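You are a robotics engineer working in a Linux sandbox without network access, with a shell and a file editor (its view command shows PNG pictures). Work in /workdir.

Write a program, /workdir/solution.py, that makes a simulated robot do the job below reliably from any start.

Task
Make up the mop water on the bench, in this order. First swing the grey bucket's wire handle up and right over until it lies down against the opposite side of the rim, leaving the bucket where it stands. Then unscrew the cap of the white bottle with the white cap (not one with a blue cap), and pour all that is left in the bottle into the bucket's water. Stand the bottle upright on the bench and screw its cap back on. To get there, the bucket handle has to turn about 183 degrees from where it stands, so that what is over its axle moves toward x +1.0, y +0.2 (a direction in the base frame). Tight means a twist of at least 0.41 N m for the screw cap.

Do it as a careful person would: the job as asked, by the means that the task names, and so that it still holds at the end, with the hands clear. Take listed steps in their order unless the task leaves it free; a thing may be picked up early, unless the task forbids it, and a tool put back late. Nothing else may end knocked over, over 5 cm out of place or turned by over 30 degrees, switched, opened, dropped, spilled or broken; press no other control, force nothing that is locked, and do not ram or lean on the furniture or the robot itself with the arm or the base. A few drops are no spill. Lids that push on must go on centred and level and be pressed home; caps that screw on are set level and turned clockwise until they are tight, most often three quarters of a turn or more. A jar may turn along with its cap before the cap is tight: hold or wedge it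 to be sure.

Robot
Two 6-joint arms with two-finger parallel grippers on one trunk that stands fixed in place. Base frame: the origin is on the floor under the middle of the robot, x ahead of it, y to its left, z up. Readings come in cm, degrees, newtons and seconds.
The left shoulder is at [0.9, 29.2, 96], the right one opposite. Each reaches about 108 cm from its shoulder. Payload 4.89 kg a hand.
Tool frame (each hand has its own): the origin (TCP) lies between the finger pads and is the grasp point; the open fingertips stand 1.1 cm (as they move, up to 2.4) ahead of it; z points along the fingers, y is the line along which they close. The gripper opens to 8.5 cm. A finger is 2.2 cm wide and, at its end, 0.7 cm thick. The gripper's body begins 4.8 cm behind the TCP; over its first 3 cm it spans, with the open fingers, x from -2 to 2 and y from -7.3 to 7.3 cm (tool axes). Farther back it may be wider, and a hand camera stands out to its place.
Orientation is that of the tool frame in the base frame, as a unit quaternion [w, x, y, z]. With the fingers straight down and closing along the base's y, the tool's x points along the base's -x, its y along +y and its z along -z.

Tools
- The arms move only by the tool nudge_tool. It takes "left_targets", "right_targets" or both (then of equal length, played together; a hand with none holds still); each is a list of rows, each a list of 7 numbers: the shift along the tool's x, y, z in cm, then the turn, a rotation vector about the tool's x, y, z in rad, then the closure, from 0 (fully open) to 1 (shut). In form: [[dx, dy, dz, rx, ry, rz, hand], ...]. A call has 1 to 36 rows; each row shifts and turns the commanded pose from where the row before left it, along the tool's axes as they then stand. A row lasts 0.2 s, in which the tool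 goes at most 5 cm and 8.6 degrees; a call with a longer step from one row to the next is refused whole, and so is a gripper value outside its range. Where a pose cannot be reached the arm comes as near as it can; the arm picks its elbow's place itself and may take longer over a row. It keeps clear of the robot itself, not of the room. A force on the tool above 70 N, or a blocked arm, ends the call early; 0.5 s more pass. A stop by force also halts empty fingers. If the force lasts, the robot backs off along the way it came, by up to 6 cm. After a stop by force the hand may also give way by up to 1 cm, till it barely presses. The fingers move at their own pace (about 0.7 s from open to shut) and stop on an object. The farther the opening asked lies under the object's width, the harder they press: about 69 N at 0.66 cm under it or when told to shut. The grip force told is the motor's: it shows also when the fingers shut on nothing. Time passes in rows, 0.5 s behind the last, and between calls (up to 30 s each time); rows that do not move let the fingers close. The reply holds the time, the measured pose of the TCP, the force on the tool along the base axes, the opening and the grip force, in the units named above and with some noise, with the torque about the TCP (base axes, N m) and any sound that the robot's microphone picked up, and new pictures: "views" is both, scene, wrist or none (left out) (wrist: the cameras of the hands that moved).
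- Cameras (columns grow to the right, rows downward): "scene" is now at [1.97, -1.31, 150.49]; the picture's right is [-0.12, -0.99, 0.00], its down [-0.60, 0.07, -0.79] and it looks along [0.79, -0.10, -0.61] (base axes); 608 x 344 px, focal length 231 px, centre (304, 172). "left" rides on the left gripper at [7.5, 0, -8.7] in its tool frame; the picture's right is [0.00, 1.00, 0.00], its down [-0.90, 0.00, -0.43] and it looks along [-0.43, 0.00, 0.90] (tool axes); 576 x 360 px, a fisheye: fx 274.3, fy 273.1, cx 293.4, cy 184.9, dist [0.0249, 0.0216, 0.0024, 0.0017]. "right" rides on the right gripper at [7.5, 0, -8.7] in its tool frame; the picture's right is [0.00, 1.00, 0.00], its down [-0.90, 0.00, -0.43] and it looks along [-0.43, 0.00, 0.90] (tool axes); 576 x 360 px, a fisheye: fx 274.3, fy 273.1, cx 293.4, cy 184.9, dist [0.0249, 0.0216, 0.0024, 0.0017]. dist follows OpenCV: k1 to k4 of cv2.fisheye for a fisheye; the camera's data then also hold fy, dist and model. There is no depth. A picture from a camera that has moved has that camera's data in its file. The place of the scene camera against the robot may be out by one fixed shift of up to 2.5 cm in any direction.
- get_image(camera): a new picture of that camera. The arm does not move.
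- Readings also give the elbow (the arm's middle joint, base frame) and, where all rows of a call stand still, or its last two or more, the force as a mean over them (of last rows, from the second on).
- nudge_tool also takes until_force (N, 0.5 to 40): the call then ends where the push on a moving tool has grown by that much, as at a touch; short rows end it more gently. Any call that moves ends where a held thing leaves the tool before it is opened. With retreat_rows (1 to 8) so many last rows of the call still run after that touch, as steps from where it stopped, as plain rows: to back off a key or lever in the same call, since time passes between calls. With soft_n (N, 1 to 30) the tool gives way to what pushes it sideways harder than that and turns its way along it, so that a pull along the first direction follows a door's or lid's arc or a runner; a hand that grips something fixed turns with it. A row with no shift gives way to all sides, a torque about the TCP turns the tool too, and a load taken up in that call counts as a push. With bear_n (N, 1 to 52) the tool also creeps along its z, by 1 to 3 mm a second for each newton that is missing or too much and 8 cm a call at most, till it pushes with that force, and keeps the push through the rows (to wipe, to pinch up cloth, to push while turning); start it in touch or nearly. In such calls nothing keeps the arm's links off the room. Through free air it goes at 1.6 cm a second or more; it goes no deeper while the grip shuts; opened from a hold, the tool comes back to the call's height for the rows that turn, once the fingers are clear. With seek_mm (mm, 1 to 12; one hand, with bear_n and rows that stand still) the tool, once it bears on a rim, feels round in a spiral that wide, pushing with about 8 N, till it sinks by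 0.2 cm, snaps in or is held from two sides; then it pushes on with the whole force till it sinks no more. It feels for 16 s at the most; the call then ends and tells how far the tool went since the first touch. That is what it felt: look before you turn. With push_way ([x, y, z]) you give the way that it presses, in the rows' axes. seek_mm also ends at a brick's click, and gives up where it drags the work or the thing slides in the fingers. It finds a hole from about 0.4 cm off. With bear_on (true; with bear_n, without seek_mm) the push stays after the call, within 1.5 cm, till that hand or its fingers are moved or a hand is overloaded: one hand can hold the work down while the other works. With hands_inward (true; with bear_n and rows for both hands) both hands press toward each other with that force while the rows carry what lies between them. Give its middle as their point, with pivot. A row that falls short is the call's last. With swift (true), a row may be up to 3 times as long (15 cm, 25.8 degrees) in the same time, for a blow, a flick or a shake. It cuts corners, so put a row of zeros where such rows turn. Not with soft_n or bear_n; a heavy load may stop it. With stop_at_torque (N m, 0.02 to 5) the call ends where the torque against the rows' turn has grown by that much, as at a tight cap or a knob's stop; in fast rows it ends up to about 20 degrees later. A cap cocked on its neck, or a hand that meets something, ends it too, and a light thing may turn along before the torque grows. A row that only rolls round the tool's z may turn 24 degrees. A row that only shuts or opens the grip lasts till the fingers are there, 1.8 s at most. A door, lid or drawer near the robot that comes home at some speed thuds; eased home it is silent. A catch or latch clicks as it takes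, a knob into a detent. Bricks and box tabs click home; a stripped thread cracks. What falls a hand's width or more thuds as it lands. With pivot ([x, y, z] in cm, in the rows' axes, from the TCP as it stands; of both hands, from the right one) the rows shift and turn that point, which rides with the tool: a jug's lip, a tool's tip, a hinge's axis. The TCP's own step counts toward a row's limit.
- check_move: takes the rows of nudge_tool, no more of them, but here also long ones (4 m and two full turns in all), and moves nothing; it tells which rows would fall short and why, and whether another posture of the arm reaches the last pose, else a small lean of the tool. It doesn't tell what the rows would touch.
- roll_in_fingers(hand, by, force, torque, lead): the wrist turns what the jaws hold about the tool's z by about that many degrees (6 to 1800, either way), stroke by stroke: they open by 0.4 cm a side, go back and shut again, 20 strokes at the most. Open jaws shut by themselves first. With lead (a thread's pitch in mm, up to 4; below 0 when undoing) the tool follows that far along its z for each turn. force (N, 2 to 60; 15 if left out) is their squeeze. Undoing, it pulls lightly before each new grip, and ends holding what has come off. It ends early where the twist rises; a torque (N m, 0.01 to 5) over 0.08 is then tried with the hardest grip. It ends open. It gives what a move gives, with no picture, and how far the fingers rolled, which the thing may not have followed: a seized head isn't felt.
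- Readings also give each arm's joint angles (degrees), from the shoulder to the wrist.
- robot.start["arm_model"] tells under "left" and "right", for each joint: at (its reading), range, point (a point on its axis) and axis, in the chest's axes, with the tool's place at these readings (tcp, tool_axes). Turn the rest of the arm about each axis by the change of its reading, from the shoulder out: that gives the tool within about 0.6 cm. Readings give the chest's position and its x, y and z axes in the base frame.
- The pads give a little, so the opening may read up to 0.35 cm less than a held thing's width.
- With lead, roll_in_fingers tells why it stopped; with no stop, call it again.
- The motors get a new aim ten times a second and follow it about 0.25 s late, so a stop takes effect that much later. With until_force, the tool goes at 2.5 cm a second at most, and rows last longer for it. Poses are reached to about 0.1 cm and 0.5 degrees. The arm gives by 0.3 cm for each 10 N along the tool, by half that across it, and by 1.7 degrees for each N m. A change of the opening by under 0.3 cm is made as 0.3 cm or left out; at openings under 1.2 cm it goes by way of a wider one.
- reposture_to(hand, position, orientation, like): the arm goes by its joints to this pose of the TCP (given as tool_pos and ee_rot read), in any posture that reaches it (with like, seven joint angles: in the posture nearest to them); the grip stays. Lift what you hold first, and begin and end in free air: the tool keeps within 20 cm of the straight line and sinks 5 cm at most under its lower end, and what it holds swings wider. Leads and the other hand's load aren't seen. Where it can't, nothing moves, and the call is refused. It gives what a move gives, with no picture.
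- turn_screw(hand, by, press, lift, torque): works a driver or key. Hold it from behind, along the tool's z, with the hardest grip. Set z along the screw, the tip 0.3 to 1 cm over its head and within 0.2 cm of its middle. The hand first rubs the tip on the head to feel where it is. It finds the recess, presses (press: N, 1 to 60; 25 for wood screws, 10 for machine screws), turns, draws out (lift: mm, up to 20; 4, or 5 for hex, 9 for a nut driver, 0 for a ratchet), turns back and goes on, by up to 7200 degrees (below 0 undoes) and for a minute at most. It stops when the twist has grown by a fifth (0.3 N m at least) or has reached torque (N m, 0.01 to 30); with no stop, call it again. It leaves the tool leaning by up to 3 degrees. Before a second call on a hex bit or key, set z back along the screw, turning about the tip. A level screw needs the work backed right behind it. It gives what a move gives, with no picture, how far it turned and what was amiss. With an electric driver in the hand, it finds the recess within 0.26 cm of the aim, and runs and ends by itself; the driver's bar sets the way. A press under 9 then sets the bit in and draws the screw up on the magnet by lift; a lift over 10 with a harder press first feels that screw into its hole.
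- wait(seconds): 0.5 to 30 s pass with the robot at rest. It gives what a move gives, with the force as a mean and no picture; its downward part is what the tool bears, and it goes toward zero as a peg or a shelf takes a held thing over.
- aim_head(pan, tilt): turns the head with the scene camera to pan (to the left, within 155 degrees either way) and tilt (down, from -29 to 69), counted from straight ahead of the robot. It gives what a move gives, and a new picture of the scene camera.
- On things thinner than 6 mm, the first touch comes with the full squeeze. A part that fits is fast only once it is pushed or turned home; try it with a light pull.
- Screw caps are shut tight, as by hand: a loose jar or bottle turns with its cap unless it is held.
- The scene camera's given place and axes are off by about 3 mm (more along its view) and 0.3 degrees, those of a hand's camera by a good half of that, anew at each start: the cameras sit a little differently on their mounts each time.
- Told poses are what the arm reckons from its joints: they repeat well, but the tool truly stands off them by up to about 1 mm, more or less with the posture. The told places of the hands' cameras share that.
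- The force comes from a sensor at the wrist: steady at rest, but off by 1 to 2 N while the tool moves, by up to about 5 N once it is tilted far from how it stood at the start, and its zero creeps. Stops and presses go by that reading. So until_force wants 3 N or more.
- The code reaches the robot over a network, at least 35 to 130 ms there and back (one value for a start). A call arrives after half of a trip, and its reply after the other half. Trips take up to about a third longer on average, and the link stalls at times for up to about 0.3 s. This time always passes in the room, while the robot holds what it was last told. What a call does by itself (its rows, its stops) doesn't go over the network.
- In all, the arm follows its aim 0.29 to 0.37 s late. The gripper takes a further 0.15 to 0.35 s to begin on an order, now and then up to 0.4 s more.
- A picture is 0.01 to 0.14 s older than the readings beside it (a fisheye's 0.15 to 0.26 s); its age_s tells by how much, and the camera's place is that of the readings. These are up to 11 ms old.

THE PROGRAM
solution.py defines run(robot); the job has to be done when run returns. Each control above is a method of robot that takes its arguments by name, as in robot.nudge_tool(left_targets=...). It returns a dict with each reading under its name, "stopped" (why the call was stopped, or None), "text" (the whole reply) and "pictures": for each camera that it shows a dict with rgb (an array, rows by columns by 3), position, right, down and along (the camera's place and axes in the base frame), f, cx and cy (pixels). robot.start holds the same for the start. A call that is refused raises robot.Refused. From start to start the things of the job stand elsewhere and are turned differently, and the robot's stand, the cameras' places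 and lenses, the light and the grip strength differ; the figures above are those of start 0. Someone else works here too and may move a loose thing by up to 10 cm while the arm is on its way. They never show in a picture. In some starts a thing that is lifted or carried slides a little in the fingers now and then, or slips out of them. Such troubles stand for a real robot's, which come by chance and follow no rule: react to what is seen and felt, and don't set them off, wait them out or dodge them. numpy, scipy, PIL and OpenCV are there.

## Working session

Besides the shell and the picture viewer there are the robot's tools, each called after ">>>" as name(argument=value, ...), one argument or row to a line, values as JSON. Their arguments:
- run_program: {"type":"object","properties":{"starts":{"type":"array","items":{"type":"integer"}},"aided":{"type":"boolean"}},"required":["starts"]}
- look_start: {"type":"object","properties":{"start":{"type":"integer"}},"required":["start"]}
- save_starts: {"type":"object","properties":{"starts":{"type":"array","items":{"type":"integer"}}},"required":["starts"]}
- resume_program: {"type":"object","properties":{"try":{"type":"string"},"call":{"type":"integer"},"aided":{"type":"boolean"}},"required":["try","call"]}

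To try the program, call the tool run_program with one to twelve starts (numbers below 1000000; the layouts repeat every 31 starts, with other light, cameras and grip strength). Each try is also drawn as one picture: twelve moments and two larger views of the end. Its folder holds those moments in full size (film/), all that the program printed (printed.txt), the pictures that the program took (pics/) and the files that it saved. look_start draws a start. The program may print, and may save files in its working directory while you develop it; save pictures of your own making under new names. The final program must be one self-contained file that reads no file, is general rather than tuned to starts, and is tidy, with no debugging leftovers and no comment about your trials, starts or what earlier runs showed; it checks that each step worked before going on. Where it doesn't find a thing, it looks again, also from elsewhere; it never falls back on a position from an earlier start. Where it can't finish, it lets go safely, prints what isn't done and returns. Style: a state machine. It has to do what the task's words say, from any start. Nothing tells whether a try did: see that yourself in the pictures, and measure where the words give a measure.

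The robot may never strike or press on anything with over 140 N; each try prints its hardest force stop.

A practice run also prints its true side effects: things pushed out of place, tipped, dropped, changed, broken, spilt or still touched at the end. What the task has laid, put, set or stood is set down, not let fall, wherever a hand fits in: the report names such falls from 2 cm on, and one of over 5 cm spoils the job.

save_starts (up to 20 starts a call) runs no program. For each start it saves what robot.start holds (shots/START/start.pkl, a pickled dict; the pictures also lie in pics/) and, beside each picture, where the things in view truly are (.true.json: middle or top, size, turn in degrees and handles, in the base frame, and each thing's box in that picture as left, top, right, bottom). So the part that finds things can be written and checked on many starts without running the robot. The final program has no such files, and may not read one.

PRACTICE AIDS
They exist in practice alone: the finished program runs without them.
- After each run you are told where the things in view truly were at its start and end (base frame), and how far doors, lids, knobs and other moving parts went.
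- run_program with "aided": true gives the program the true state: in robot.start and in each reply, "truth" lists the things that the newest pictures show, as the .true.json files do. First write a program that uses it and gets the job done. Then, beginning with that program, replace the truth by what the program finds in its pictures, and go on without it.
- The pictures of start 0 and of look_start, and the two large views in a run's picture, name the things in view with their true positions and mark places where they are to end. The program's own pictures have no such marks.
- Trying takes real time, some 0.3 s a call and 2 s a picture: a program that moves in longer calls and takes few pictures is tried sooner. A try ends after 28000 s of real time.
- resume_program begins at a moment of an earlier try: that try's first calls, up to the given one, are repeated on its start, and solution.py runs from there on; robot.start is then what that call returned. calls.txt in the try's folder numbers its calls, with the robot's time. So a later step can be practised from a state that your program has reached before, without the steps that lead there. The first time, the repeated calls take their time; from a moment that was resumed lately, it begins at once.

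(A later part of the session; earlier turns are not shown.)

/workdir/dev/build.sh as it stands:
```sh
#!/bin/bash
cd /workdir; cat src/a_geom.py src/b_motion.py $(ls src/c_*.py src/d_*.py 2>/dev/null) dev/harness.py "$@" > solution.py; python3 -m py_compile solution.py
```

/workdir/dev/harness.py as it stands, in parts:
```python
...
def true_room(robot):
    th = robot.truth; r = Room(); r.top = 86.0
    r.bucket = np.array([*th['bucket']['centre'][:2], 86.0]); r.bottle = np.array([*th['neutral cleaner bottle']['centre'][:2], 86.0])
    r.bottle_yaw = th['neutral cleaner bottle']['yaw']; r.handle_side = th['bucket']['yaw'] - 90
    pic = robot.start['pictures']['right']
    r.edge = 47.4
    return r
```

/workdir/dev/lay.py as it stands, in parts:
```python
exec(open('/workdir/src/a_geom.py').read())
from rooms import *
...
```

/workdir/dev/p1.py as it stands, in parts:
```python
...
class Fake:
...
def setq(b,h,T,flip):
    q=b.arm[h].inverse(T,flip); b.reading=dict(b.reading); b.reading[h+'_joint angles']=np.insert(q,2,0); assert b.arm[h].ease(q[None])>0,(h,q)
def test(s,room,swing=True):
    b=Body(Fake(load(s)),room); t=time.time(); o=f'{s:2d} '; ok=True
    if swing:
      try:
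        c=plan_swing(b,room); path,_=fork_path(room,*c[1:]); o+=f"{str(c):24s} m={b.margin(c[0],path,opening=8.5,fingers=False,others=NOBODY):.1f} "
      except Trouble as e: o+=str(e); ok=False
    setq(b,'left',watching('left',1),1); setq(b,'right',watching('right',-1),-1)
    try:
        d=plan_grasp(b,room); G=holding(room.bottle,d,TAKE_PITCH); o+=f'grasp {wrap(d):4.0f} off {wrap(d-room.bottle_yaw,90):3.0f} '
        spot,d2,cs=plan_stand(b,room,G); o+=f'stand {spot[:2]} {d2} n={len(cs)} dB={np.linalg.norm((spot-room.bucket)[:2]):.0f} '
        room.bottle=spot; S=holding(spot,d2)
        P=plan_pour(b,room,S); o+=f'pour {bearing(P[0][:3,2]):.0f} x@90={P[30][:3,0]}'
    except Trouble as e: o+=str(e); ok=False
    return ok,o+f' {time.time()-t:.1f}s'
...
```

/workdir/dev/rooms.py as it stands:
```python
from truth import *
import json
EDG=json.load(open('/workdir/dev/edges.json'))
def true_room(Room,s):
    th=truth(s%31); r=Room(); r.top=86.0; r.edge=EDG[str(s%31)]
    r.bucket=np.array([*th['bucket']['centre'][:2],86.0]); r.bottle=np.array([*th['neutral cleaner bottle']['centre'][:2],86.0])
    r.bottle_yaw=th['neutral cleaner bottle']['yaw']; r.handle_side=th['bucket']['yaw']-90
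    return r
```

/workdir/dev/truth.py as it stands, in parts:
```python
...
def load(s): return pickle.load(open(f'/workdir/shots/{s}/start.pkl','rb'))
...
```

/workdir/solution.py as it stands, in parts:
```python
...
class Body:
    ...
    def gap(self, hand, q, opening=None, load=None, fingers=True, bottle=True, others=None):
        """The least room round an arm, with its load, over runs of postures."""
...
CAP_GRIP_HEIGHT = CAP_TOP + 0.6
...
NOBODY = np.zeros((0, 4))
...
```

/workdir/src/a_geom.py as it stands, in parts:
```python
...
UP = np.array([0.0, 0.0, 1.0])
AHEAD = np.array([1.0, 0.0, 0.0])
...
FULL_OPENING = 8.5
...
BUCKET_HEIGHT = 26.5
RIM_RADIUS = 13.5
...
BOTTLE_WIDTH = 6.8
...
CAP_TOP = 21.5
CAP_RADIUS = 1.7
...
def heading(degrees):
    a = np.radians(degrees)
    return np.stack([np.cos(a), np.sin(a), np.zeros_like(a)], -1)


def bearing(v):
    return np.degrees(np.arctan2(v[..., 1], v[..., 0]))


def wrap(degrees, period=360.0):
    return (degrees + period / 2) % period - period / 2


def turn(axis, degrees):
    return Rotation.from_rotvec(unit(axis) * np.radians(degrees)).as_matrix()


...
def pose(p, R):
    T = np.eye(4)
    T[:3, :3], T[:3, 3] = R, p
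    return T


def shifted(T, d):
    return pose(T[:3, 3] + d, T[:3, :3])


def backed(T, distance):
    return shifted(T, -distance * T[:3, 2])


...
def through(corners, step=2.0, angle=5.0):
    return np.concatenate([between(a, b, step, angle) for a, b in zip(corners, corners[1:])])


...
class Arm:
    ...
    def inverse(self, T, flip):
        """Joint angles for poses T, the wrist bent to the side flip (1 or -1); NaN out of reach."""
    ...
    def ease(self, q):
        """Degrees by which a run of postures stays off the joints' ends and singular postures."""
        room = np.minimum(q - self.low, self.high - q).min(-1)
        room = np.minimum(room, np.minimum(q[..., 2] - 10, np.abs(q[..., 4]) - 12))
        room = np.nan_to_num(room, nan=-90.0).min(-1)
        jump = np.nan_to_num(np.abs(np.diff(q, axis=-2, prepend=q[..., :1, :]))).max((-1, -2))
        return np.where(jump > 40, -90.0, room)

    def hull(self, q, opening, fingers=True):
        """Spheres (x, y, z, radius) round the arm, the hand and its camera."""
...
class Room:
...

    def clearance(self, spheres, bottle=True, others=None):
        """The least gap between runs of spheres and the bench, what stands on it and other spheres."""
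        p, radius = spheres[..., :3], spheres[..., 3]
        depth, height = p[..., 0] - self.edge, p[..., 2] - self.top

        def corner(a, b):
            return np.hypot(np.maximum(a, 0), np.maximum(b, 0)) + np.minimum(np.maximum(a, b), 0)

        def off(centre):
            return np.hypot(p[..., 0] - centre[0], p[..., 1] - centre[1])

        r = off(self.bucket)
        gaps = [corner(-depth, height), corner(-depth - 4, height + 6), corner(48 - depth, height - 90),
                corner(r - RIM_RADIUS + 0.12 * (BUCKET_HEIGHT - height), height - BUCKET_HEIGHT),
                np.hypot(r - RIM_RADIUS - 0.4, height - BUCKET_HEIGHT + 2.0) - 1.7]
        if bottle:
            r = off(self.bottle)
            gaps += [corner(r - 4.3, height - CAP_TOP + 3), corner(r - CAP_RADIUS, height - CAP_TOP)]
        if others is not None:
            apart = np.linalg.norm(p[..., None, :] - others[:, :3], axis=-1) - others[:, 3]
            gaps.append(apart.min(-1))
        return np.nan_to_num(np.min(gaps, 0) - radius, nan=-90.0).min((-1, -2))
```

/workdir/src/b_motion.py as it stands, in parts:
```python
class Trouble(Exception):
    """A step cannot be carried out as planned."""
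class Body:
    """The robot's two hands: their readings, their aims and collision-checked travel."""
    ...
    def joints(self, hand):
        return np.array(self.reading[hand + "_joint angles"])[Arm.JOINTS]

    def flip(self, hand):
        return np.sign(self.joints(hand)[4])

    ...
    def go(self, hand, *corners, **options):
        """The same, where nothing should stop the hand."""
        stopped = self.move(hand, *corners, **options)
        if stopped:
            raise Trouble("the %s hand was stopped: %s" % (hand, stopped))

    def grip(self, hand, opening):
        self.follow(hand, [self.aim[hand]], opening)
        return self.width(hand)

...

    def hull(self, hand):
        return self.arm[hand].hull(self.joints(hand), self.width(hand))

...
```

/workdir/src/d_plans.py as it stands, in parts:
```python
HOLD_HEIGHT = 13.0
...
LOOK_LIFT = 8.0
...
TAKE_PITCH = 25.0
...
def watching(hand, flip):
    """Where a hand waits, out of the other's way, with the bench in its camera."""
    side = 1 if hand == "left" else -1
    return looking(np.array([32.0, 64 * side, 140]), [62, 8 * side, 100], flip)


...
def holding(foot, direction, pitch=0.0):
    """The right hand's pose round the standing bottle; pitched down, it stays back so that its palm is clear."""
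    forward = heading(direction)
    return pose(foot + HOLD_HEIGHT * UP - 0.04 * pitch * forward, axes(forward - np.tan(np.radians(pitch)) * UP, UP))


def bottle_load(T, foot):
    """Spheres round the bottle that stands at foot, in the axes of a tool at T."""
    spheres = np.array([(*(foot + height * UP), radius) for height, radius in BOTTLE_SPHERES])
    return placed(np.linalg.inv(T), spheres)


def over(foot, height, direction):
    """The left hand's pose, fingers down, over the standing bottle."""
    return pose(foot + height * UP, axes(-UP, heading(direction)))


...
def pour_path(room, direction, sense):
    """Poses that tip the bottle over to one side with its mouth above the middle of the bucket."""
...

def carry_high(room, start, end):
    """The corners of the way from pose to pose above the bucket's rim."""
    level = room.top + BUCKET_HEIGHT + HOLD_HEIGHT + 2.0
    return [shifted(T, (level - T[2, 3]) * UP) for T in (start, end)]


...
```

```bash
cd /workdir/dev; cat > p4.py <<'E'
exec(open('p1.py').read().split('for s in range(31)')[0])
for s in (8,16):
    room=true_room(Room,s); b=Body(Fake(load(s)),room); setq(b,'left',watching('left',1),1); setq(b,'right',watching('right',-1),-1)
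    left=b.arm['left']; right=b.arm['right']
    for y in (-24,-22,-20,-18,-16,20,22,24,26,28,30,34):
        spot=np.array([room.edge+7.5,y,86.]); 
        if np.linalg.norm(spot-room.bucket)<21: continue
        q=left.inverse(np.array([over(spot,CAP_GRIP_HEIGHT+l,0) for l in (0,5,9)]),1); q[:,5]=0
        o=f'{s} y={y} dB={np.linalg.norm(spot-room.bucket):.0f} L ease {[round(float(left.ease(x[None]))) for x in q]} '
        if left.ease(q[:1])>-50:
            turning = np.array([(*q[0, :5], roll) for roll in range(-180, 180, 30)])
            o+=f'above {b.gap("left", turning, opening=5.0, bottle=False, others=NOBODY):.1f} '
            for d in (-15,0,15,30,45,60):
                T=holding(spot,d); qq=right.inverse(np.array([backed(T,7),T,shifted(T,10*UP)]),-1); H=right.hull(qq,8.5)
                q2=right.inverse(np.array([shifted(holding(spot,d,25),h*UP) for h in (0,28.5)]),-1)
                o+=f'| {d}: e{right.ease(qq):.0f} r{room.clearance(H[:,3:],False):.1f} o{room.clearance(H[:,3:],False,left.hull(q[0],5.)[:28]):.1f} hi{right.ease(q2):.0f}'
        print(o)
E
python3 p4.py
```

```text
8 y=-24 dB=23 L ease [-90, -90, -90] 
8 y=20 dB=26 L ease [77, 71, 65] above 3.4 | -15: e4 r5.3 o3.9 hi-90| 0: e22 r4.7 o4.7 hi-90| 15: e42 r1.6 o1.6 hi-90| 30: e65 r-0.7 o-0.7 hi-90| 45: e61 r-1.9 o-1.9 hi-90| 60: e45 r-2.7 o-2.7 hi-90
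8 y=22 dB=27 L ease [75, 72, 66] above 4.5 | -15: e3 r7.1 o3.8 hi-90| 0: e21 r5.9 o5.8 hi-90| 15: e41 r2.2 o2.2 hi-90| 30: e63 r-0.8 o-0.8 hi-90| 45: e64 r-2.8 o-2.8 hi-90| 60: e47 r-4.0 o-4.0 hi-90
8 y=24 dB=29 L ease [74, 73, 67] above 5.8 | -15: e3 r7.7 o3.8 hi-90| 0: e20 r7.2 o5.7 hi-90| 15: e40 r3.0 o3.0 hi-90| 30: e62 r-0.7 o-0.7 hi-90| 45: e67 r-3.5 o-3.5 hi-90| 60: e49 r-4.9 o-4.9 hi-90
8 y=26 dB=31 L ease [73, 74, 68] above 7.2 | -15: e-90 r-90.0 o-90.0 hi-90| 0: e19 r7.8 o5.5 hi-90| 15: e39 r4.0 o4.0 hi-90| 30: e59 r-0.4 o-0.4 hi-90| 45: e63 r-3.9 o-3.9 hi-90| 60: e51 r-4.9 o-4.9 hi-90
8 y=28 dB=33 L ease [73, 75, 69] above 8.8 | -15: e-90 r-90.0 o-90.0 hi-90| 0: e18 r7.8 o5.2 hi-90| 15: e38 r5.1 o5.1 hi-90| 30: e54 r0.2 o0.2 hi-90| 45: e60 r-3.9 o-3.9 hi-90| 60: e53 r-5.6 o-5.6 hi-90
8 y=30 dB=35 L ease [72, 76, 69] above 10.6 | -15: e-90 r-90.0 o-90.0 hi-90| 0: e13 r7.8 o4.9 hi-90| 15: e37 r6.4 o6.2 hi-90| 30: e50 r1.1 o1.1 hi-90| 45: e56 r-3.7 o-3.7 hi-90| 60: e54 r-6.2 o-6.2 hi-90
8 y=34 dB=39 L ease [71, 77, 71] above 13.1 | -15: e-90 r-90.0 o-90.0 hi-90| 0: e-90 r-90.0 o-90.0 hi-90| 15: e23 r7.7 o5.9 hi-90| 30: e39 r3.4 o3.4 hi-90| 45: e47 r-2.4 o-2.4 hi-90| 60: e48 r-5.9 o-5.9 hi-90
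16 y=-24 dB=29 L ease [-90, -90, -90] 
16 y=-22 dB=27 L ease [3, -90, -90] above 4.3 | -15: e37 r5.0 o5.0 hi-90| 0: e27 r5.9 o5.9 hi-90| 15: e21 r6.4 o6.4 hi-90| 30: e22 r7.2 o7.2 hi-90| 45: e4 r7.3 o7.3 hi-90| 60: e-90 r2.5 o2.5 hi-90
16 y=-20 dB=25 L ease [15, -90, -90] above 3.2 | -15: e34 r3.2 o3.2 hi-90| 0: e29 r4.1 o4.1 hi-90| 15: e23 r4.6 o4.6 hi-90| 30: e23 r5.4 o5.4 hi-90| 45: e8 r6.5 o6.5 hi-90| 60: e-10 r7.3 o7.3 hi-90
16 y=-18 dB=23 L ease [22, 6, -90] above 2.4 | -15: e31 r1.6 o1.6 hi-90| 0: e31 r2.3 o2.3 hi-90| 15: e24 r2.9 o2.9 hi-90| 30: e24 r3.7 o3.7 hi-90| 45: e12 r4.8 o4.8 hi-90| 60: e-7 r5.9 o5.9 hi-90
16 y=-16 dB=21 L ease [29, 16, -90] above 0.7 | -15: e29 r-0.0 o-0.0 hi-90| 0: e34 r0.6 o0.6 hi-90| 15: e26 r1.2 o1.2 hi-90| 30: e25 r2.0 o2.0 hi-90| 45: e15 r3.1 o3.1 hi-90| 60: e-4 r4.3 o4.3 hi-90
16 y=24 dB=22 L ease [74, 73, 67] above 0.7 | -15: e3 r1.3 o1.3 hi-90| 0: e20 r0.8 o0.8 hi-90| 15: e40 r-1.6 o-1.6 hi-90| 30: e62 r-2.9 o-2.9 hi-90| 45: e67 r-3.0 o-3.0 hi-90| 60: e49 r-3.2 o-3.2 hi-90
16 y=26 dB=23 L ease [73, 74, 68] above 2.5 | -15: e-90 r-90.0 o-90.0 hi-90| 0: e19 r2.1 o2.1 hi-90| 15: e39 r-1.2 o-1.2 hi-90| 30: e59 r-3.4 o-3.4 hi-90| 45: e63 r-4.2 o-4.2 hi-90| 60: e51 r-4.4 o-4.4 hi-90
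16 y=28 dB=25 L ease [73, 75, 69] above 3.4 | -15: e-90 r-90.0 o-90.0 hi-90| 0: e18 r3.4 o3.4 hi-90| 15: e38 r-0.6 o-0.6 hi-90| 30: e54 r-3.6 o-3.6 hi-90| 45: e60 r-4.9 o-4.9 hi-90| 60: e53 r-5.0 o-5.0 hi-90
16 y=30 dB=27 L ease [72, 75, 69] above 4.6 | -15: e-90 r-90.0 o-90.0 hi-90| 0: e13 r4.7 o4.7 hi-90| 15: e37 r0.3 o0.3 hi-90| 30: e50 r-3.5 o-3.5 hi-90| 45: e56 r-5.0 o-5.0 hi-90| 60: e54 r-5.7 o-5.7 hi-90
16 y=34 dB=31 L ease [71, 77, 71] above 7.1 | -15: e-90 r-90.0 o-90.0 hi-90| 0: e-90 r-90.0 o-90.0 hi-90| 15: e23 r2.6 o2.6 hi-90| 30: e39 r-2.5 o-2.5 hi-90| 45: e47 r-4.9 o-4.9 hi-90| 60: e48 r-8.3 o-8.3 hi-90
```

```bash
cd /workdir; python3 - <<'E'
p='src/d_plans.py'; s=open(p).read()
a=s.index('def carry_high(')
s=s[:a]+'''def carry_way(body, room, start, end, load, others=None):
    """Corners of a free way for the upright bottle: straight if that can be, else round the bucket's front or over it."""
    high = room.top + BUCKET_HEIGHT + HOLD_HEIGHT + 2.0
    ways = [[start, end]]
    for level, back in [(start[2, 3], 8), (start[2, 3], 14), (high, 0), (high, 6), (high, 12)]:
        ways.append([start, *(shifted(T, (level - T[2, 3]) * UP - back * AHEAD * (T[2, 3] < high - 1)) for T in (start, end)), end])
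    for way in ways:
        if body.margin("right", through(way, 3, 6), opening=BOTTLE_WIDTH, load=load, bottle=False, others=others) > 0.8:
            return way
    return None


def plan_pour(body, room, stand):
    """The way from the bottle's place to the bucket and the pouring path that the right hand follows most easily."""
    best, choice, load = -np.inf, None, bottle_load(stand, room.bottle)
    for direction, sense in product(range(-15, 61, 15), (1, -1)):
        path = pour_path(room, direction, sense)
        margin = body.margin("right", path[::4], opening=BOTTLE_WIDTH, load=load, bottle=False, others=NOBODY)
        effort = 0.004 * abs(wrap(direction - bearing(stand[:3, 2]))) + 0.005 * np.linalg.norm((path[19] - stand)[:2, 3])
        if margin > 0.5 and min(margin, 1.5) - effort > best:
            way = carry_way(body, room, shifted(stand, 1.5 * UP), path[0], load, NOBODY)
            if way is not None:
                best, choice = min(margin, 1.5) - effort, (way, path)
    if choice is None:
        raise Trouble("the right hand cannot pour from there")
    return choice


def plan_stand(body, room, grasp):
    """A place near the bench's edge and a direction of the right hand at which both hands can work on the bottle,
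    and the way there."""
    left, load = body.arm["left"], bottle_load(grasp, room.bottle)
    spots = np.array([(room.edge + depth, y, room.top) for depth in (7.5, 10, 13, 16) for y in range(-40, 50, 2)])
    spots = spots[np.linalg.norm(spots - room.bucket, axis=1) > RIM_RADIUS + 8.5]
    round_cap = np.array([[over(spot, CAP_GRIP_HEIGHT + lift, 0) for lift in (0, LOOK_LIFT + 1)] for spot in spots])
    postures = left.inverse(round_cap, 1)
    postures[..., 5] = 0
    directions, options = range(-30, 61, 15), []
    for spot, q in zip(spots, postures):
        if left.ease(q) < 8:
            continue
        turning = np.array([(*q[0, :5], roll) for roll in range(-180, 180, 30)])
        room_above = body.gap("left", turning, opening=5.0, bottle=False, others=NOBODY)
        stands = [holding(spot, direction) for direction in directions]
        paths = np.array([[backed(T, 7), T, shifted(T, 6 * UP)] for T in stands])
        margins = body.margin("right", paths, opening=FULL_OPENING, bottle=False, others=left.hull(q[0], 5.0)[:28])
        for direction, margin in zip(directions, np.minimum(margins, room_above)):
            effort = np.linalg.norm(spot - room.bottle) + 0.05 * abs(wrap(direction - bearing(grasp[:3, 2])))
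            if margin > 2.0:
                options.append((effort - 4 * min(margin, 4.0) - 0.3 * min(left.ease(q), 30), spot, direction))
    for _, spot, direction in sorted(options, key=lambda option: option[0]):
        way = carry_way(body, room, shifted(grasp, 1.5 * UP), shifted(holding(spot, direction, TAKE_PITCH), 1.5 * UP), load)
        if way is not None:
            return spot, direction, way
    raise Trouble("there is no place where both hands reach the bottle")
'''
open(p,'w').write(s)
E
cd dev; sed -i "s/P=plan_pour(b,room,S); o+=f'pour/W,P=plan_pour(b,room,S); o+=f'{np.array(cs)[1:-1,:3,3].ravel()} {np.array(W)[1:-1,:3,3].ravel()} pour/" p1.py; python3 p1.py | grep -E "^( 8|15|16|22| 3|27)"
```

```text
 3 ('left', 45, -30, 1)     m=1.5 grasp  -25 off   0 stand [ 54.9 -16. ] -15 n=2 dB=27 [] [ 54.9 -16.  127.5  60.9   9.1 127.5] pour -15 x@90=[0.3 1.  0. ] 0.7s
 8 ('right', 45, -45, 1)    m=1.4 grasp  -41 off   0 stand [59.9 18. ] 0 n=4 dB=24 [ 58.5 -36.7 100.5  44.9  18.  100.5] [ 59.9  18.  127.5  68.8  -2.6 127.5] pour 0 x@90=[ 0. -1.  0.] 0.9s
15 ('right', 37, -55, -1)   m=1.2 grasp   20 off   0 stand [ 54.9 -16. ] 15 n=2 dB=35 [] [ 54.9 -16.  127.5  61.6  17.5 127.5] pour 15 x@90=[-0.3  1.   0. ] 0.7s
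16 ('left', 45, -45, -1)    m=1.4 grasp   54 off   0 there is no place where both hands reach the bottle 1.0s
22 ('right', 45, -45, -1)   m=1.4 grasp   38 off   0 stand [ 54.9 -18. ] 30 n=2 dB=27 [] [ 54.9 -18.  127.5  63.2   6.6 127.5] pour 30 x@90=[-0.5  0.9  0. ] 0.7s
27 ('left', 45, -30, 1)     m=1.5 grasp   36 off   0 stand [ 54.9 -18. ] 30 n=2 dB=24 [] [ 54.9 -18.  127.5  62.8   3.1 127.5] pour 30 x@90=[-0.5  0.9  0. ] 0.7s
```

```bash
cd /workdir/dev; cat > p5.py <<'E'
exec(open('p1.py').read().split('for s in range(31)')[0])
s=16
room=true_room(Room,s); b=Body(Fake(load(s)),room); setq(b,'left',watching('left',1),1); setq(b,'right',watching('right',-1),-1)
left=b.arm['left']; right=b.arm['right']
for dep in (6.5,7.5):
  for y in (25,26,27,28,30):
    spot=np.array([room.edge+dep,y,86.]); o=f'{dep} {y} '
    for d in (-5,0,5,10,15):
        o+=f'| {d}: '
        for p in (0,15,25):
            T=shifted(holding(spot,d,p),1.5*UP); q=right.inverse(T[None],-1); o+=f'e{right.ease(q):.0f} g{b.gap("right",q,opening=8.5,bottle=False):.1f} '
    print(o)
G=holding(room.bottle,54,25)
for back in (8,14,20):
  st,en=shifted(G,1.5*UP),shifted(holding(np.array([59.9,26,86]),0,25),1.5*UP)
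  P=through([st,shifted(st,-back*AHEAD),shifted(en,-back*AHEAD),en],3,6); q=right.inverse(P,-1)
  print(back,[round(float(right.ease(x[None]))) for x in q]); print([round(float(b.gap('right',x[None],opening=6.8,load=bottle_load(G,room.bottle),bottle=False))) for x in q])
E
python3 p5.py
```

```text
6.5 25 | -5: e18 g3.4 e5 g2.2 e-90 g-90.0 | 0: e24 g2.3 e22 g3.8 e-6 g3.1 | 5: e30 g1.2 e32 g2.6 e17 g4.2 | 10: e36 g0.2 e38 g1.6 e27 g3.3 | 15: e42 g-0.7 e44 g0.8 e34 g2.7 
6.5 26 | -5: e18 g4.0 e-90 g-90.0 e-90 g-90.0 | 0: e23 g2.8 e16 g4.2 e-90 g-90.0 | 5: e29 g1.7 e28 g3.2 e10 g4.7 | 10: e36 g0.5 e36 g2.0 e22 g3.7 | 15: e42 g-0.5 e42 g1.1 e30 g2.9 
6.5 27 | -5: e17 g4.7 e-90 g-90.0 e-90 g-90.0 | 0: e23 g3.4 e10 g4.0 e-90 g-90.0 | 5: e29 g2.2 e24 g3.8 e0 g4.8 | 10: e35 g0.9 e33 g2.5 e17 g4.2 | 15: e41 g-0.2 e39 g1.4 e27 g3.2 
6.5 28 | -5: e17 g4.2 e-90 g-90.0 e-90 g-90.0 | 0: e22 g4.0 e-1 g3.6 e-90 g-90.0 | 5: e28 g2.7 e19 g4.4 e-90 g-90.0 | 10: e35 g1.4 e29 g3.0 e11 g4.7 | 15: e41 g0.1 e36 g1.8 e22 g3.6 
6.5 30 | -5: e15 g3.6 e-90 g-90.0 e-90 g-90.0 | 0: e22 g4.3 e-90 g-90.0 e-90 g-90.0 | 5: e28 g3.9 e5 g5.3 e-90 g-90.0 | 10: e34 g2.4 e20 g4.2 e-90 g-90.0 | 15: e40 g1.0 e29 g2.7 e12 g4.5 
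7.5 25 | -5: e19 g2.6 e0 g2.3 e-90 g-90.0 | 0: e24 g1.5 e20 g3.1 e-90 g-90.0 | 5: e30 g0.3 e30 g2.0 e14 g3.6 | 10: e37 g-0.7 e38 g1.0 e25 g2.9 | 15: e43 g-1.6 e44 g0.3 e32 g2.4 
7.5 26 | -5: e18 g3.2 e-90 g-90.0 e-90 g-90.0 | 0: e24 g2.0 e14 g3.8 e-90 g-90.0 | 5: e30 g0.8 e26 g2.5 e7 g4.2 | 10: e36 g-0.3 e35 g1.4 e20 g3.2 | 15: e43 g-1.4 e41 g0.6 e29 g2.6 
7.5 27 | -5: e18 g3.9 e-90 g-90.0 e-90 g-90.0 | 0: e24 g2.6 e7 g4.1 e-90 g-90.0 | 5: e30 g1.3 e22 g3.1 e-90 g-90.0 | 10: e36 g0.1 e31 g1.9 e15 g3.6 | 15: e42 g-1.1 e38 g0.8 e25 g2.8 
7.5 28 | -5: e17 g4.6 e-90 g-90.0 e-90 g-90.0 | 0: e23 g3.2 e-90 g-90.0 e-90 g-90.0 | 5: e29 g1.9 e17 g3.7 e-90 g-90.0 | 10: e35 g0.5 e27 g2.4 e8 g4.1 | 15: e42 g-0.8 e35 g1.2 e20 g3.2 
7.5 30 | -5: e13 g4.5 e-90 g-90.0 e-90 g-90.0 | 0: e22 g4.6 e-90 g-90.0 e-90 g-90.0 | 5: e28 g3.1 e1 g5.1 e-90 g-90.0 | 10: e34 g1.6 e18 g3.5 e-90 g-90.0 | 15: e41 g0.1 e28 g2.1 e9 g4.0 
8 [18, 18, 17, 22, 28, 35, 44, 52, 54, 56, 60, 64, 65, 58, 52, 46, 41, 36, 31, 10, 3, -90, -90]
[2, 2, 2, 2, 2, 1, 2, 1, -1, -2, -3, -3, -3, -2, -1, 1, 2, 2, 2, 1, 1, -90, -90]
14 [18, 18, 17, 16, 15, 20, 26, 35, 43, 44, 46, 50, 53, 58, 60, 54, 47, 42, 37, 32, 28, 17, 15, 11, 4, -90, -90]
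[2, 1, 1, 2, 2, 2, 2, 2, 2, 2, 2, 2, 2, 2, 3, 3, 3, 3, 4, 3, 0, -2, -1, 1, 2, -90, -90]
20 [18, 18, 17, 16, 15, 14, 13, 17, 24, 34, 36, 38, 40, 44, 49, 54, 55, 48, 42, 37, 33, 28, 25, 15, 16, 17, 16, 11, 4, -90, -90]
[2, 2, 2, 2, 2, 3, 5, 5, 5, 6, 6, 6, 6, 7, 7, 7, 7, 8, 8, 7, 3, -2, -6, -7, -5, -2, -1, 1, 2, -90, -90]
```

```bash
cd /workdir; python3 - <<'E'
p='src/a_geom.py'; s=open(p).read()
a=s.index('    def clearance(')
s=s[:a]+'''    def clearance(self, spheres, bottle=True, others=None):
        """The least gap between runs of spheres and other spheres, the bench and what stands on it, as far as known."""
        p, radius = spheres[..., :3], spheres[..., 3]

        def corner(a, b):
            return np.hypot(np.maximum(a, 0), np.maximum(b, 0)) + np.minimum(np.maximum(a, b), 0)

        def off(centre):
            return np.hypot(p[..., 0] - centre[0], p[..., 1] - centre[1])

        gaps = [np.full(radius.shape, 90.0)]
        if others is not None:
            gaps.append((np.linalg.norm(p[..., None, :] - others[:, :3], axis=-1) - others[:, 3]).min(-1))
        if self.bucket is not None:
            depth, height, r = p[..., 0] - self.edge, p[..., 2] - self.top, off(self.bucket)
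            gaps += [corner(-depth, height), corner(-depth - 4, height + 6), corner(48 - depth, height - 90),
                     corner(r - RIM_RADIUS + 0.12 * (BUCKET_HEIGHT - height), height - BUCKET_HEIGHT),
                     np.hypot(r - RIM_RADIUS - 0.4, height - BUCKET_HEIGHT + 2.0) - 1.7]
        if bottle and self.bottle is not None:
            height, r = p[..., 2] - self.top, off(self.bottle)
            gaps += [corner(r - 4.3, height - CAP_TOP + 3), corner(r - CAP_RADIUS, height - CAP_TOP)]
        return np.nan_to_num(np.min(gaps, 0) - radius, nan=-90.0).min((-1, -2))
'''
open(p,'w').write(s)
p='src/b_motion.py'; s=open(p).read()
s=s.replace('''    def hull(self, hand):''','''    def rolled(self, hand, T, angle):
        """The pose T, turned about the tool's z till the last joint stands at an angle."""
        arm = self.arm[hand]
        return pose(T[:3, 3], T[:3, :3] @ turn([0, 0, 1], arm.side * (angle - arm.inverse(T, self.flip(hand))[5])))

    def spin(self, hand, angle):
        """Turn the hand on the spot till its last joint stands at an angle."""
        angles = np.linspace(self.joints(hand)[5], angle, 4)[1:]
        self.go(hand, *(self.rolled(hand, self.aim[hand], a) for a in angles), angle=18)

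    def hull(self, hand):''')
open(p,'w').write(s)
p='src/d_plans.py'; s=open(p).read()
a=s.index('def plan_stand(')
s=s[:a]+'''def plan_park(body, room, paths):
    """A pose over the bench where the left hand waits with the cap, clear of the right arm on its paths."""
    right = body.arm["right"]
    swept = right.hull(right.inverse(paths, body.flip("right")), FULL_OPENING).reshape(-1, 4)
    for y in np.arange(room.bucket[1] + 26, 66, 3):
        for height in (12, 35):
            park = body.rolled("left", over(np.array([room.edge + 12, y, room.top]), height, 0), 90)
            if body.margin("left", park[None], opening=4.0, others=swept) > 5:
                return park
    return watching("left", 1)


def plan_stand(body, room, grasp, pitch):
    """Where to stand the bottle, with what direction of the right hand, the way there, and whether the left hand
    reaches the cap there. If no such place can be got to, one that at least allows a level grip."""
    left, load = body.arm["left"], bottle_load(grasp, room.bottle)
    spots = np.array([(room.edge + depth, y, room.top) for depth in (7.5, 10, 13, 16) for y in range(-40, 50, 2)])
    spots = spots[np.linalg.norm(spots - room.bucket, axis=1) > RIM_RADIUS + 8.5]
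    round_cap = np.array([[over(spot, CAP_GRIP_HEIGHT + lift, 0) for lift in (0, LOOK_LIFT + 1)] for spot in spots])
    postures = left.inverse(round_cap, 1)
    postures[..., 5] = 0
    directions, options = range(-30, 61, 15), []
    for spot, q in zip(spots, postures):
        turning = np.array([(*q[0, :5], roll) for roll in range(-180, 180, 30)])
        final = left.ease(q) > 8 and body.gap("left", turning, opening=5.0, bottle=False, others=NOBODY) > 2
        paths = np.array([[backed(T, 7), T, shifted(T, 6 * UP)] for T in (holding(spot, d) for d in directions)])
        margins = body.margin("right", paths, opening=FULL_OPENING, bottle=False,
                              others=left.hull(q[0], 5.0)[:28] if final else None)
        for direction, margin in zip(directions, margins):
            effort = np.linalg.norm(spot - room.bottle) + 0.05 * abs(wrap(direction - bearing(grasp[:3, 2])))
            effort -= 4 * min(margin, 4.0) + (0.3 * min(left.ease(q), 30) if final else 0)
            if margin > 2.0 and (final or pitch):
                options.append((not final, effort, spot, direction))
    for interim, _, spot, direction in sorted(options, key=lambda option: option[:2]):
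        way = carry_way(body, room, shifted(grasp, 1.5 * UP), shifted(holding(spot, direction, pitch), 1.5 * UP), load)
        if way is not None:
            return spot, direction, way, not interim
    raise Trouble("there is no place where both hands reach the bottle")
'''
open(p,'w').write(s)
E
cd dev; python3 - <<'E'
s=open('p1.py').read()
a=s.index("        spot,d2,cs=plan_stand"); b=s.index("    except Trouble as e: o+=str(e); ok=False\n    return")
s=s[:a]+'''        pitch=TAKE_PITCH
        while True:
            spot,d2,cs,final=plan_stand(b,room,G,pitch); o+=f'stand {spot[:2]} {d2} n={len(cs)} dB={np.linalg.norm((spot-room.bucket)[:2]):.0f} '
            room.bottle=spot; G=holding(spot,d2); pitch=0
            if final: break
        W,P=plan_pour(b,room,G); o+=f'{np.array(cs)[1:-1,:3,3].ravel()} {np.array(W)[1:-1,:3,3].ravel()} pour {bearing(P[0][:3,2]):.0f} '
        o+=f'park {plan_park(b,room,np.concatenate([through(W,5,10),P[::4]]))[:3,3]}'
'''+s[b:]
open('p1.py','w').write(s)
E
python3 p1.py
```

```text
 0 ('left', 45, -45, 1)     m=1.4 grasp  -11 off   0 stand [ 54.9 -16. ] -15 n=2 dB=24 [] [ 54.9 -16.  127.5  61.1   5.9 127.5] pour -15 park [ 59.4  32.6 121. ] 1.0s
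 1 ('left', 45, -15, 1)     m=1.5 grasp   13 off   0 stand [ 57.4 -10. ] 15 n=2 dB=26 [] [ 57.4 -10.  127.5  65.3  13.8 127.5] pour 15 park [ 59.4  41.  121. ] 1.0s
 2 ('left', 45, 0, 1)       m=1.1 grasp   10 off   0 stand [ 57.4 -12. ] 15 n=2 dB=35 [] [ 57.4 -12.  127.5  62.3  21.8 127.5] pour 15 park [ 59.4  49.  121. ] 1.0s
 3 ('left', 45, -30, 1)     m=1.5 grasp  -25 off   0 stand [ 54.9 -14. ] -15 n=2 dB=25 [] [ 54.9 -14.  127.5  60.9   9.1 127.5] pour -15 park [ 59.4  35.8 121. ] 0.9s
 4 ('left', 45, -15, 1)     m=1.5 grasp   54 off   0 stand [ 57.4 -10. ] 45 n=2 dB=26 [] [ 57.4 -10.  127.5  66.   13.6 127.5] pour 45 park [ 59.4  41.  121. ] 1.0s
 5 ('left', 45, -15, 1)     m=1.5 grasp   31 off   0 stand [ 54.9 -14. ] 30 n=2 dB=31 [] [ 54.9 -14.  127.5  65.6  13.6 127.5] pour 30 park [ 59.4  41.  121. ] 1.0s
 6 ('left', 45, -15, 1)     m=1.5 grasp   25 off   0 stand [62.4 -6. ] 30 n=2 dB=27 [] [ 62.4  -6.  127.5  70.6  18.6 127.5] pour 30 park [ 64.4  46.  121. ] 1.0s
 7 ('left', 45, -15, 1)     m=1.5 grasp  -11 off   0 stand [ 49.9 -18. ] -15 n=2 dB=29 [] [ 49.9 -18.  127.5  55.2   9.5 127.5] pour -15 park [ 54.4  36.2 121. ] 1.0s
 8 ('right', 45, -45, 1)    m=1.4 grasp  -41 off   0 stand [59.9 18. ] 0 n=4 dB=24 [ 58.5 -36.7 100.5  44.9  18.  100.5] [ 59.9  18.  127.5  68.8  -2.6 127.5] pour 0 park [ 64.4  37.4 121. ] 1.0s
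 9 ('left', 45, 0, 1)       m=1.1 grasp    8 off   0 stand [59.9 -8. ] 15 n=2 dB=32 [] [ 59.9  -8.  127.5  68.8  20.9 127.5] pour 15 park [ 64.4  48.1 121. ] 0.9s
10 ('left', 45, -15, 1)     m=1.5 grasp    8 off   0 stand [ 49.9 -18. ] 15 n=2 dB=35 [] [ 49.9 -18.  127.5  60.3  13.8 127.5] pour 15 park [ 54.4  41.  121. ] 0.9s
11 ('left', 45, -15, 1)     m=1.5 grasp  -28 off   0 stand [ 57.4 -12. ] -15 n=2 dB=35 [] [ 57.4 -12.  127.5  63.4  21.1 127.5] pour 15 park [ 59.4  48.3 121. ] 0.9s
12 ('left', 45, 0, 1)       m=1.1 grasp   56 off   0 stand [ 57.4 -12. ] 45 n=2 dB=25 [] [ 57.4 -12.  127.5  62.3  11.3 127.5] pour 45 park [ 59.4  38.7 121. ] 0.9s
13 ('left', 45, -30, 1)     m=1.5 grasp   45 off  -8 stand [ 52.4 -14. ] 45 n=2 dB=37 [] [ 52.4 -14.  127.5  56.3  20.9 127.5] pour 45 park [ 54.4  48.3 121. ] 0.9s
14 ('left', 45, -15, 1)     m=1.5 grasp  -15 off   0 stand [ 54.9 -14. ] -15 n=2 dB=31 [] [ 54.9 -14.  127.5  65.   14.  127.5] pour 0 park [ 59.4  41.  121. ] 0.9s
15 ('right', 37, -55, -1)   m=1.2 grasp   20 off   0 stand [ 54.9 -16. ] 15 n=2 dB=35 [] [ 54.9 -16.  127.5  61.6  17.5 127.5] pour 15 park [ 59.4  44.7 121. ] 0.9s
16 ('left', 45, -45, -1)    m=1.4 grasp   54 off   0 stand [ 65.4 -24. ] 30 n=2 dB=28 there is no place where both hands reach the bottle 1.9s
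17 ('left', 45, -30, 1)     m=1.5 grasp  -30 off   0 stand [ 59.9 -10. ] -15 n=2 dB=29 [] [ 59.9 -10.  127.5  68.2  16.1 127.5] pour 0 park [ 64.4  43.1 121. ] 0.9s
18 ('left', 45, -15, 1)     m=1.5 grasp   -9 off   0 stand [ 55.4 -12. ] -15 n=2 dB=32 [] [ 55.4 -12.  127.5  60.   19.  127.5] pour 0 park [ 54.4  46.  121. ] 0.9s
19 ('left', 45, -15, 1)     m=1.5 grasp   11 off   0 stand [ 57.4 -10. ] 15 n=2 dB=32 [] [ 57.4 -10.  127.5  62.4  20.4 127.5] pour 15 park [ 59.4  47.6 121. ] 0.9s
20 ('left', 45, -30, 1)     m=1.5 grasp   34 off   0 stand [ 52.4 -16. ] 30 n=2 dB=27 [] [ 52.4 -16.  127.5  60.6   8.6 127.5] pour 30 park [ 54.4  36.  121. ] 1.0s
21 ('left', 45, -15, 1)     m=1.5 grasp   51 off   0 stand [ 59.9 -10. ] 45 n=2 dB=32 [] [ 59.9 -10.  127.5  71.   18.6 127.5] pour 45 park [ 64.4  46.  121. ] 0.9s
22 ('right', 45, -45, -1)   m=1.4 grasp   38 off   0 stand [ 54.9 -14. ] 45 n=2 dB=24 [] [ 54.9 -14.  127.5  63.6   6.6 127.5] pour 45 park [ 59.4  34.  121. ] 1.0s
23 ('left', 45, -15, 1)     m=1.5 grasp   30 off   0 stand [ 57.4 -10. ] 30 n=2 dB=27 [] [ 57.4 -10.  127.5  63.9  14.2 127.5] pour 30 park [ 59.4  41.6 121. ] 0.9s
24 ('left', 45, 0, 1)       m=1.1 grasp   31 off   0 stand [ 54.9 -14. ] 30 n=2 dB=37 [] [ 54.9 -14.  127.5  61.1  20.6 127.5] pour 30 park [ 59.4  48.  121. ] 0.9s
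25 ('left', 37, -55, -1)    m=1.2 grasp  -29 off   0 stand [ 54.9 -16. ] -15 n=2 dB=25 [] [ 54.9 -16.  127.5  59.8   7.4 127.5] pour -15 park [ 59.4  34.1 121. ] 0.9s
26 ('left', 45, 0, 1)       m=1.1 grasp   45 off   0 stand [ 55.4 -14. ] 45 n=2 dB=32 [] [ 55.4 -14.  127.5  57.9  16.4 127.5] pour 45 park [ 54.4  43.8 121. ] 1.0s
27 ('left', 45, -30, 1)     m=1.5 grasp   36 off   0 stand [ 54.9 -18. ] 30 n=2 dB=24 [] [ 54.9 -18.  127.5  62.8   3.1 127.5] pour 30 park [ 59.4  30.5 121. ] 0.9s
28 ('left', 45, -15, 1)     m=1.5 grasp  -31 off   0 stand [ 57.4 -12. ] -15 n=2 dB=28 [] [ 57.4 -12.  127.5  65.   14.  127.5] pour 0 park [ 59.4  41.  121. ] 0.9s
29 ('left', 45, -15, 1)     m=1.5 grasp   43 off   0 stand [62.4 -6. ] 45 n=2 dB=29 [] [ 62.4  -6.  127.5  66.8  21.  127.5] pour 45 park [ 64.4  48.4 121. ] 1.0s
30 ('left', 45, 0, 1)       m=1.1 grasp  -17 off   0 stand [ 54.9 -14. ] -15 n=2 dB=37 [] [ 54.9 -14.  127.5  59.6  21.6 127.5] pour 0 park [ 59.4  48.6 121. ] 0.9s
```

```bash
cd /workdir; python3 - <<'E'
p='src/d_plans.py'; s=open(p).read()
a=s.index('def carry_way('); b=s.index('def plan_pour(')
s=s[:a]+'''def carry_way(body, room, start, end, load, others=None):
    """Corners of a free way for the upright bottle: straight if that can be, else round the bucket's front or over it."""
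    high = room.top + BUCKET_HEIGHT + HOLD_HEIGHT + 2.0
    sides = [bearing(T[:3, 3] - room.bucket) % 360 for T in (start, end)]
    arc = [pose(room.bucket + (RIM_RADIUS + 9) * heading(side) + (start[2, 3] - room.top) * UP, end[:3, :3])
           for side in np.linspace(*sides, 7)[1:-1]]
    ways = [[start, end], [start, *arc, end]]
    for inward in (0.0, 0.2, 0.35):
        front = room.bucket - (RIM_RADIUS + 14) * AHEAD
        tops = [shifted(T, (high - T[2, 3]) * UP + inward * (T[2, 3] < high - 1) * (front - T[:3, 3]) * [1, 1, 0]) for T in (start, end)]
        ways.append([start, *tops, end])
    for way in ways:
        if body.margin("right", through(way, 3, 6), opening=BOTTLE_WIDTH, load=load, bottle=False, others=others) > 0.8:
            return way
    return None


'''+s[b:]
s=s.replace('''    for y in np.arange(room.bucket[1] + 26, 66, 3):
        for height in (12, 35):
            park = body.rolled("left", over(np.array([room.edge + 12, y, room.top]), height, 0), 90)
            if body.margin("left", park[None], opening=4.0, others=swept) > 5:
                return park
''','''    for height, y in product((12, 35), np.arange(room.bucket[1] + 26, 62, 3)):
        park = body.rolled("left", over(np.array([room.edge + 14, y, room.top]), height, 0), 0)
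        if body.margin("left", park[None], opening=4.0, others=swept) > 4:
            return park
''')
open(p,'w').write(s)
E
cd dev; python3 p1.py | cut -c36-400 | sed -n '1,4p;9p;17p;23p;28p'
```

```text
rasp  -11 off   0 stand [ 54.9 -16. ] -15 n=2 dB=24 [] [ 54.9 -16.  127.5  61.1   5.9 127.5] pour -15 park [61.4 32.6 98. ] 1.1s
rasp   13 off   0 stand [ 57.4 -10. ] 15 n=2 dB=26 [] [ 57.4 -10.  127.5  65.3  13.8 127.5] pour 15 park [61.4 41.  98. ] 1.0s
rasp   10 off   0 stand [ 57.4 -12. ] 15 n=2 dB=35 [] [ 57.4 -12.  127.5  62.3  21.8 127.5] pour 15 park [61.4 49.  98. ] 1.0s
rasp  -25 off   0 stand [ 54.9 -14. ] -15 n=2 dB=25 [] [ 54.9 -14.  127.5  60.9   9.1 127.5] pour -15 park [61.4 35.8 98. ] 1.0s
rasp  -41 off   0 stand [59.9 18. ] 0 n=7 dB=24 [ 61.5 -24.5 100.5  53.1 -18.7 100.5  48.1  -9.7 100.5  47.7   0.5 100.5  51.8   9.9 100.5] [ 59.9  18.  127.5  68.8  -2.6 127.5] pour 0 park [66.4 37.4 98. ] 1.2s
rasp   54 off   0 stand [ 65.4 -24. ] 30 n=2 dB=28 stand [59.9 30. ] 0 n=7 dB=27 [ 56.  -15.4 100.5  48.6  -8.2 100.5  45.2   1.6 100.5  46.5  11.8 100.5  52.3  20.4 100.5] [ 53.   20.9 127.5  66.6   4.9 127.5] pour 0 park [ 37.4  53.9 138.9] 1.9s
rasp   38 off   0 stand [ 54.9 -14. ] 45 n=2 dB=24 [] [ 54.9 -14.  127.5  63.6   6.6 127.5] pour 45 park [61.4 34.  98. ] 1.1s
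rasp   36 off   0 stand [ 54.9 -18. ] 30 n=2 dB=24 [] [ 54.9 -18.  127.5  62.8   3.1 127.5] pour 30 park [61.4 30.5 98. ] 1.0s
```

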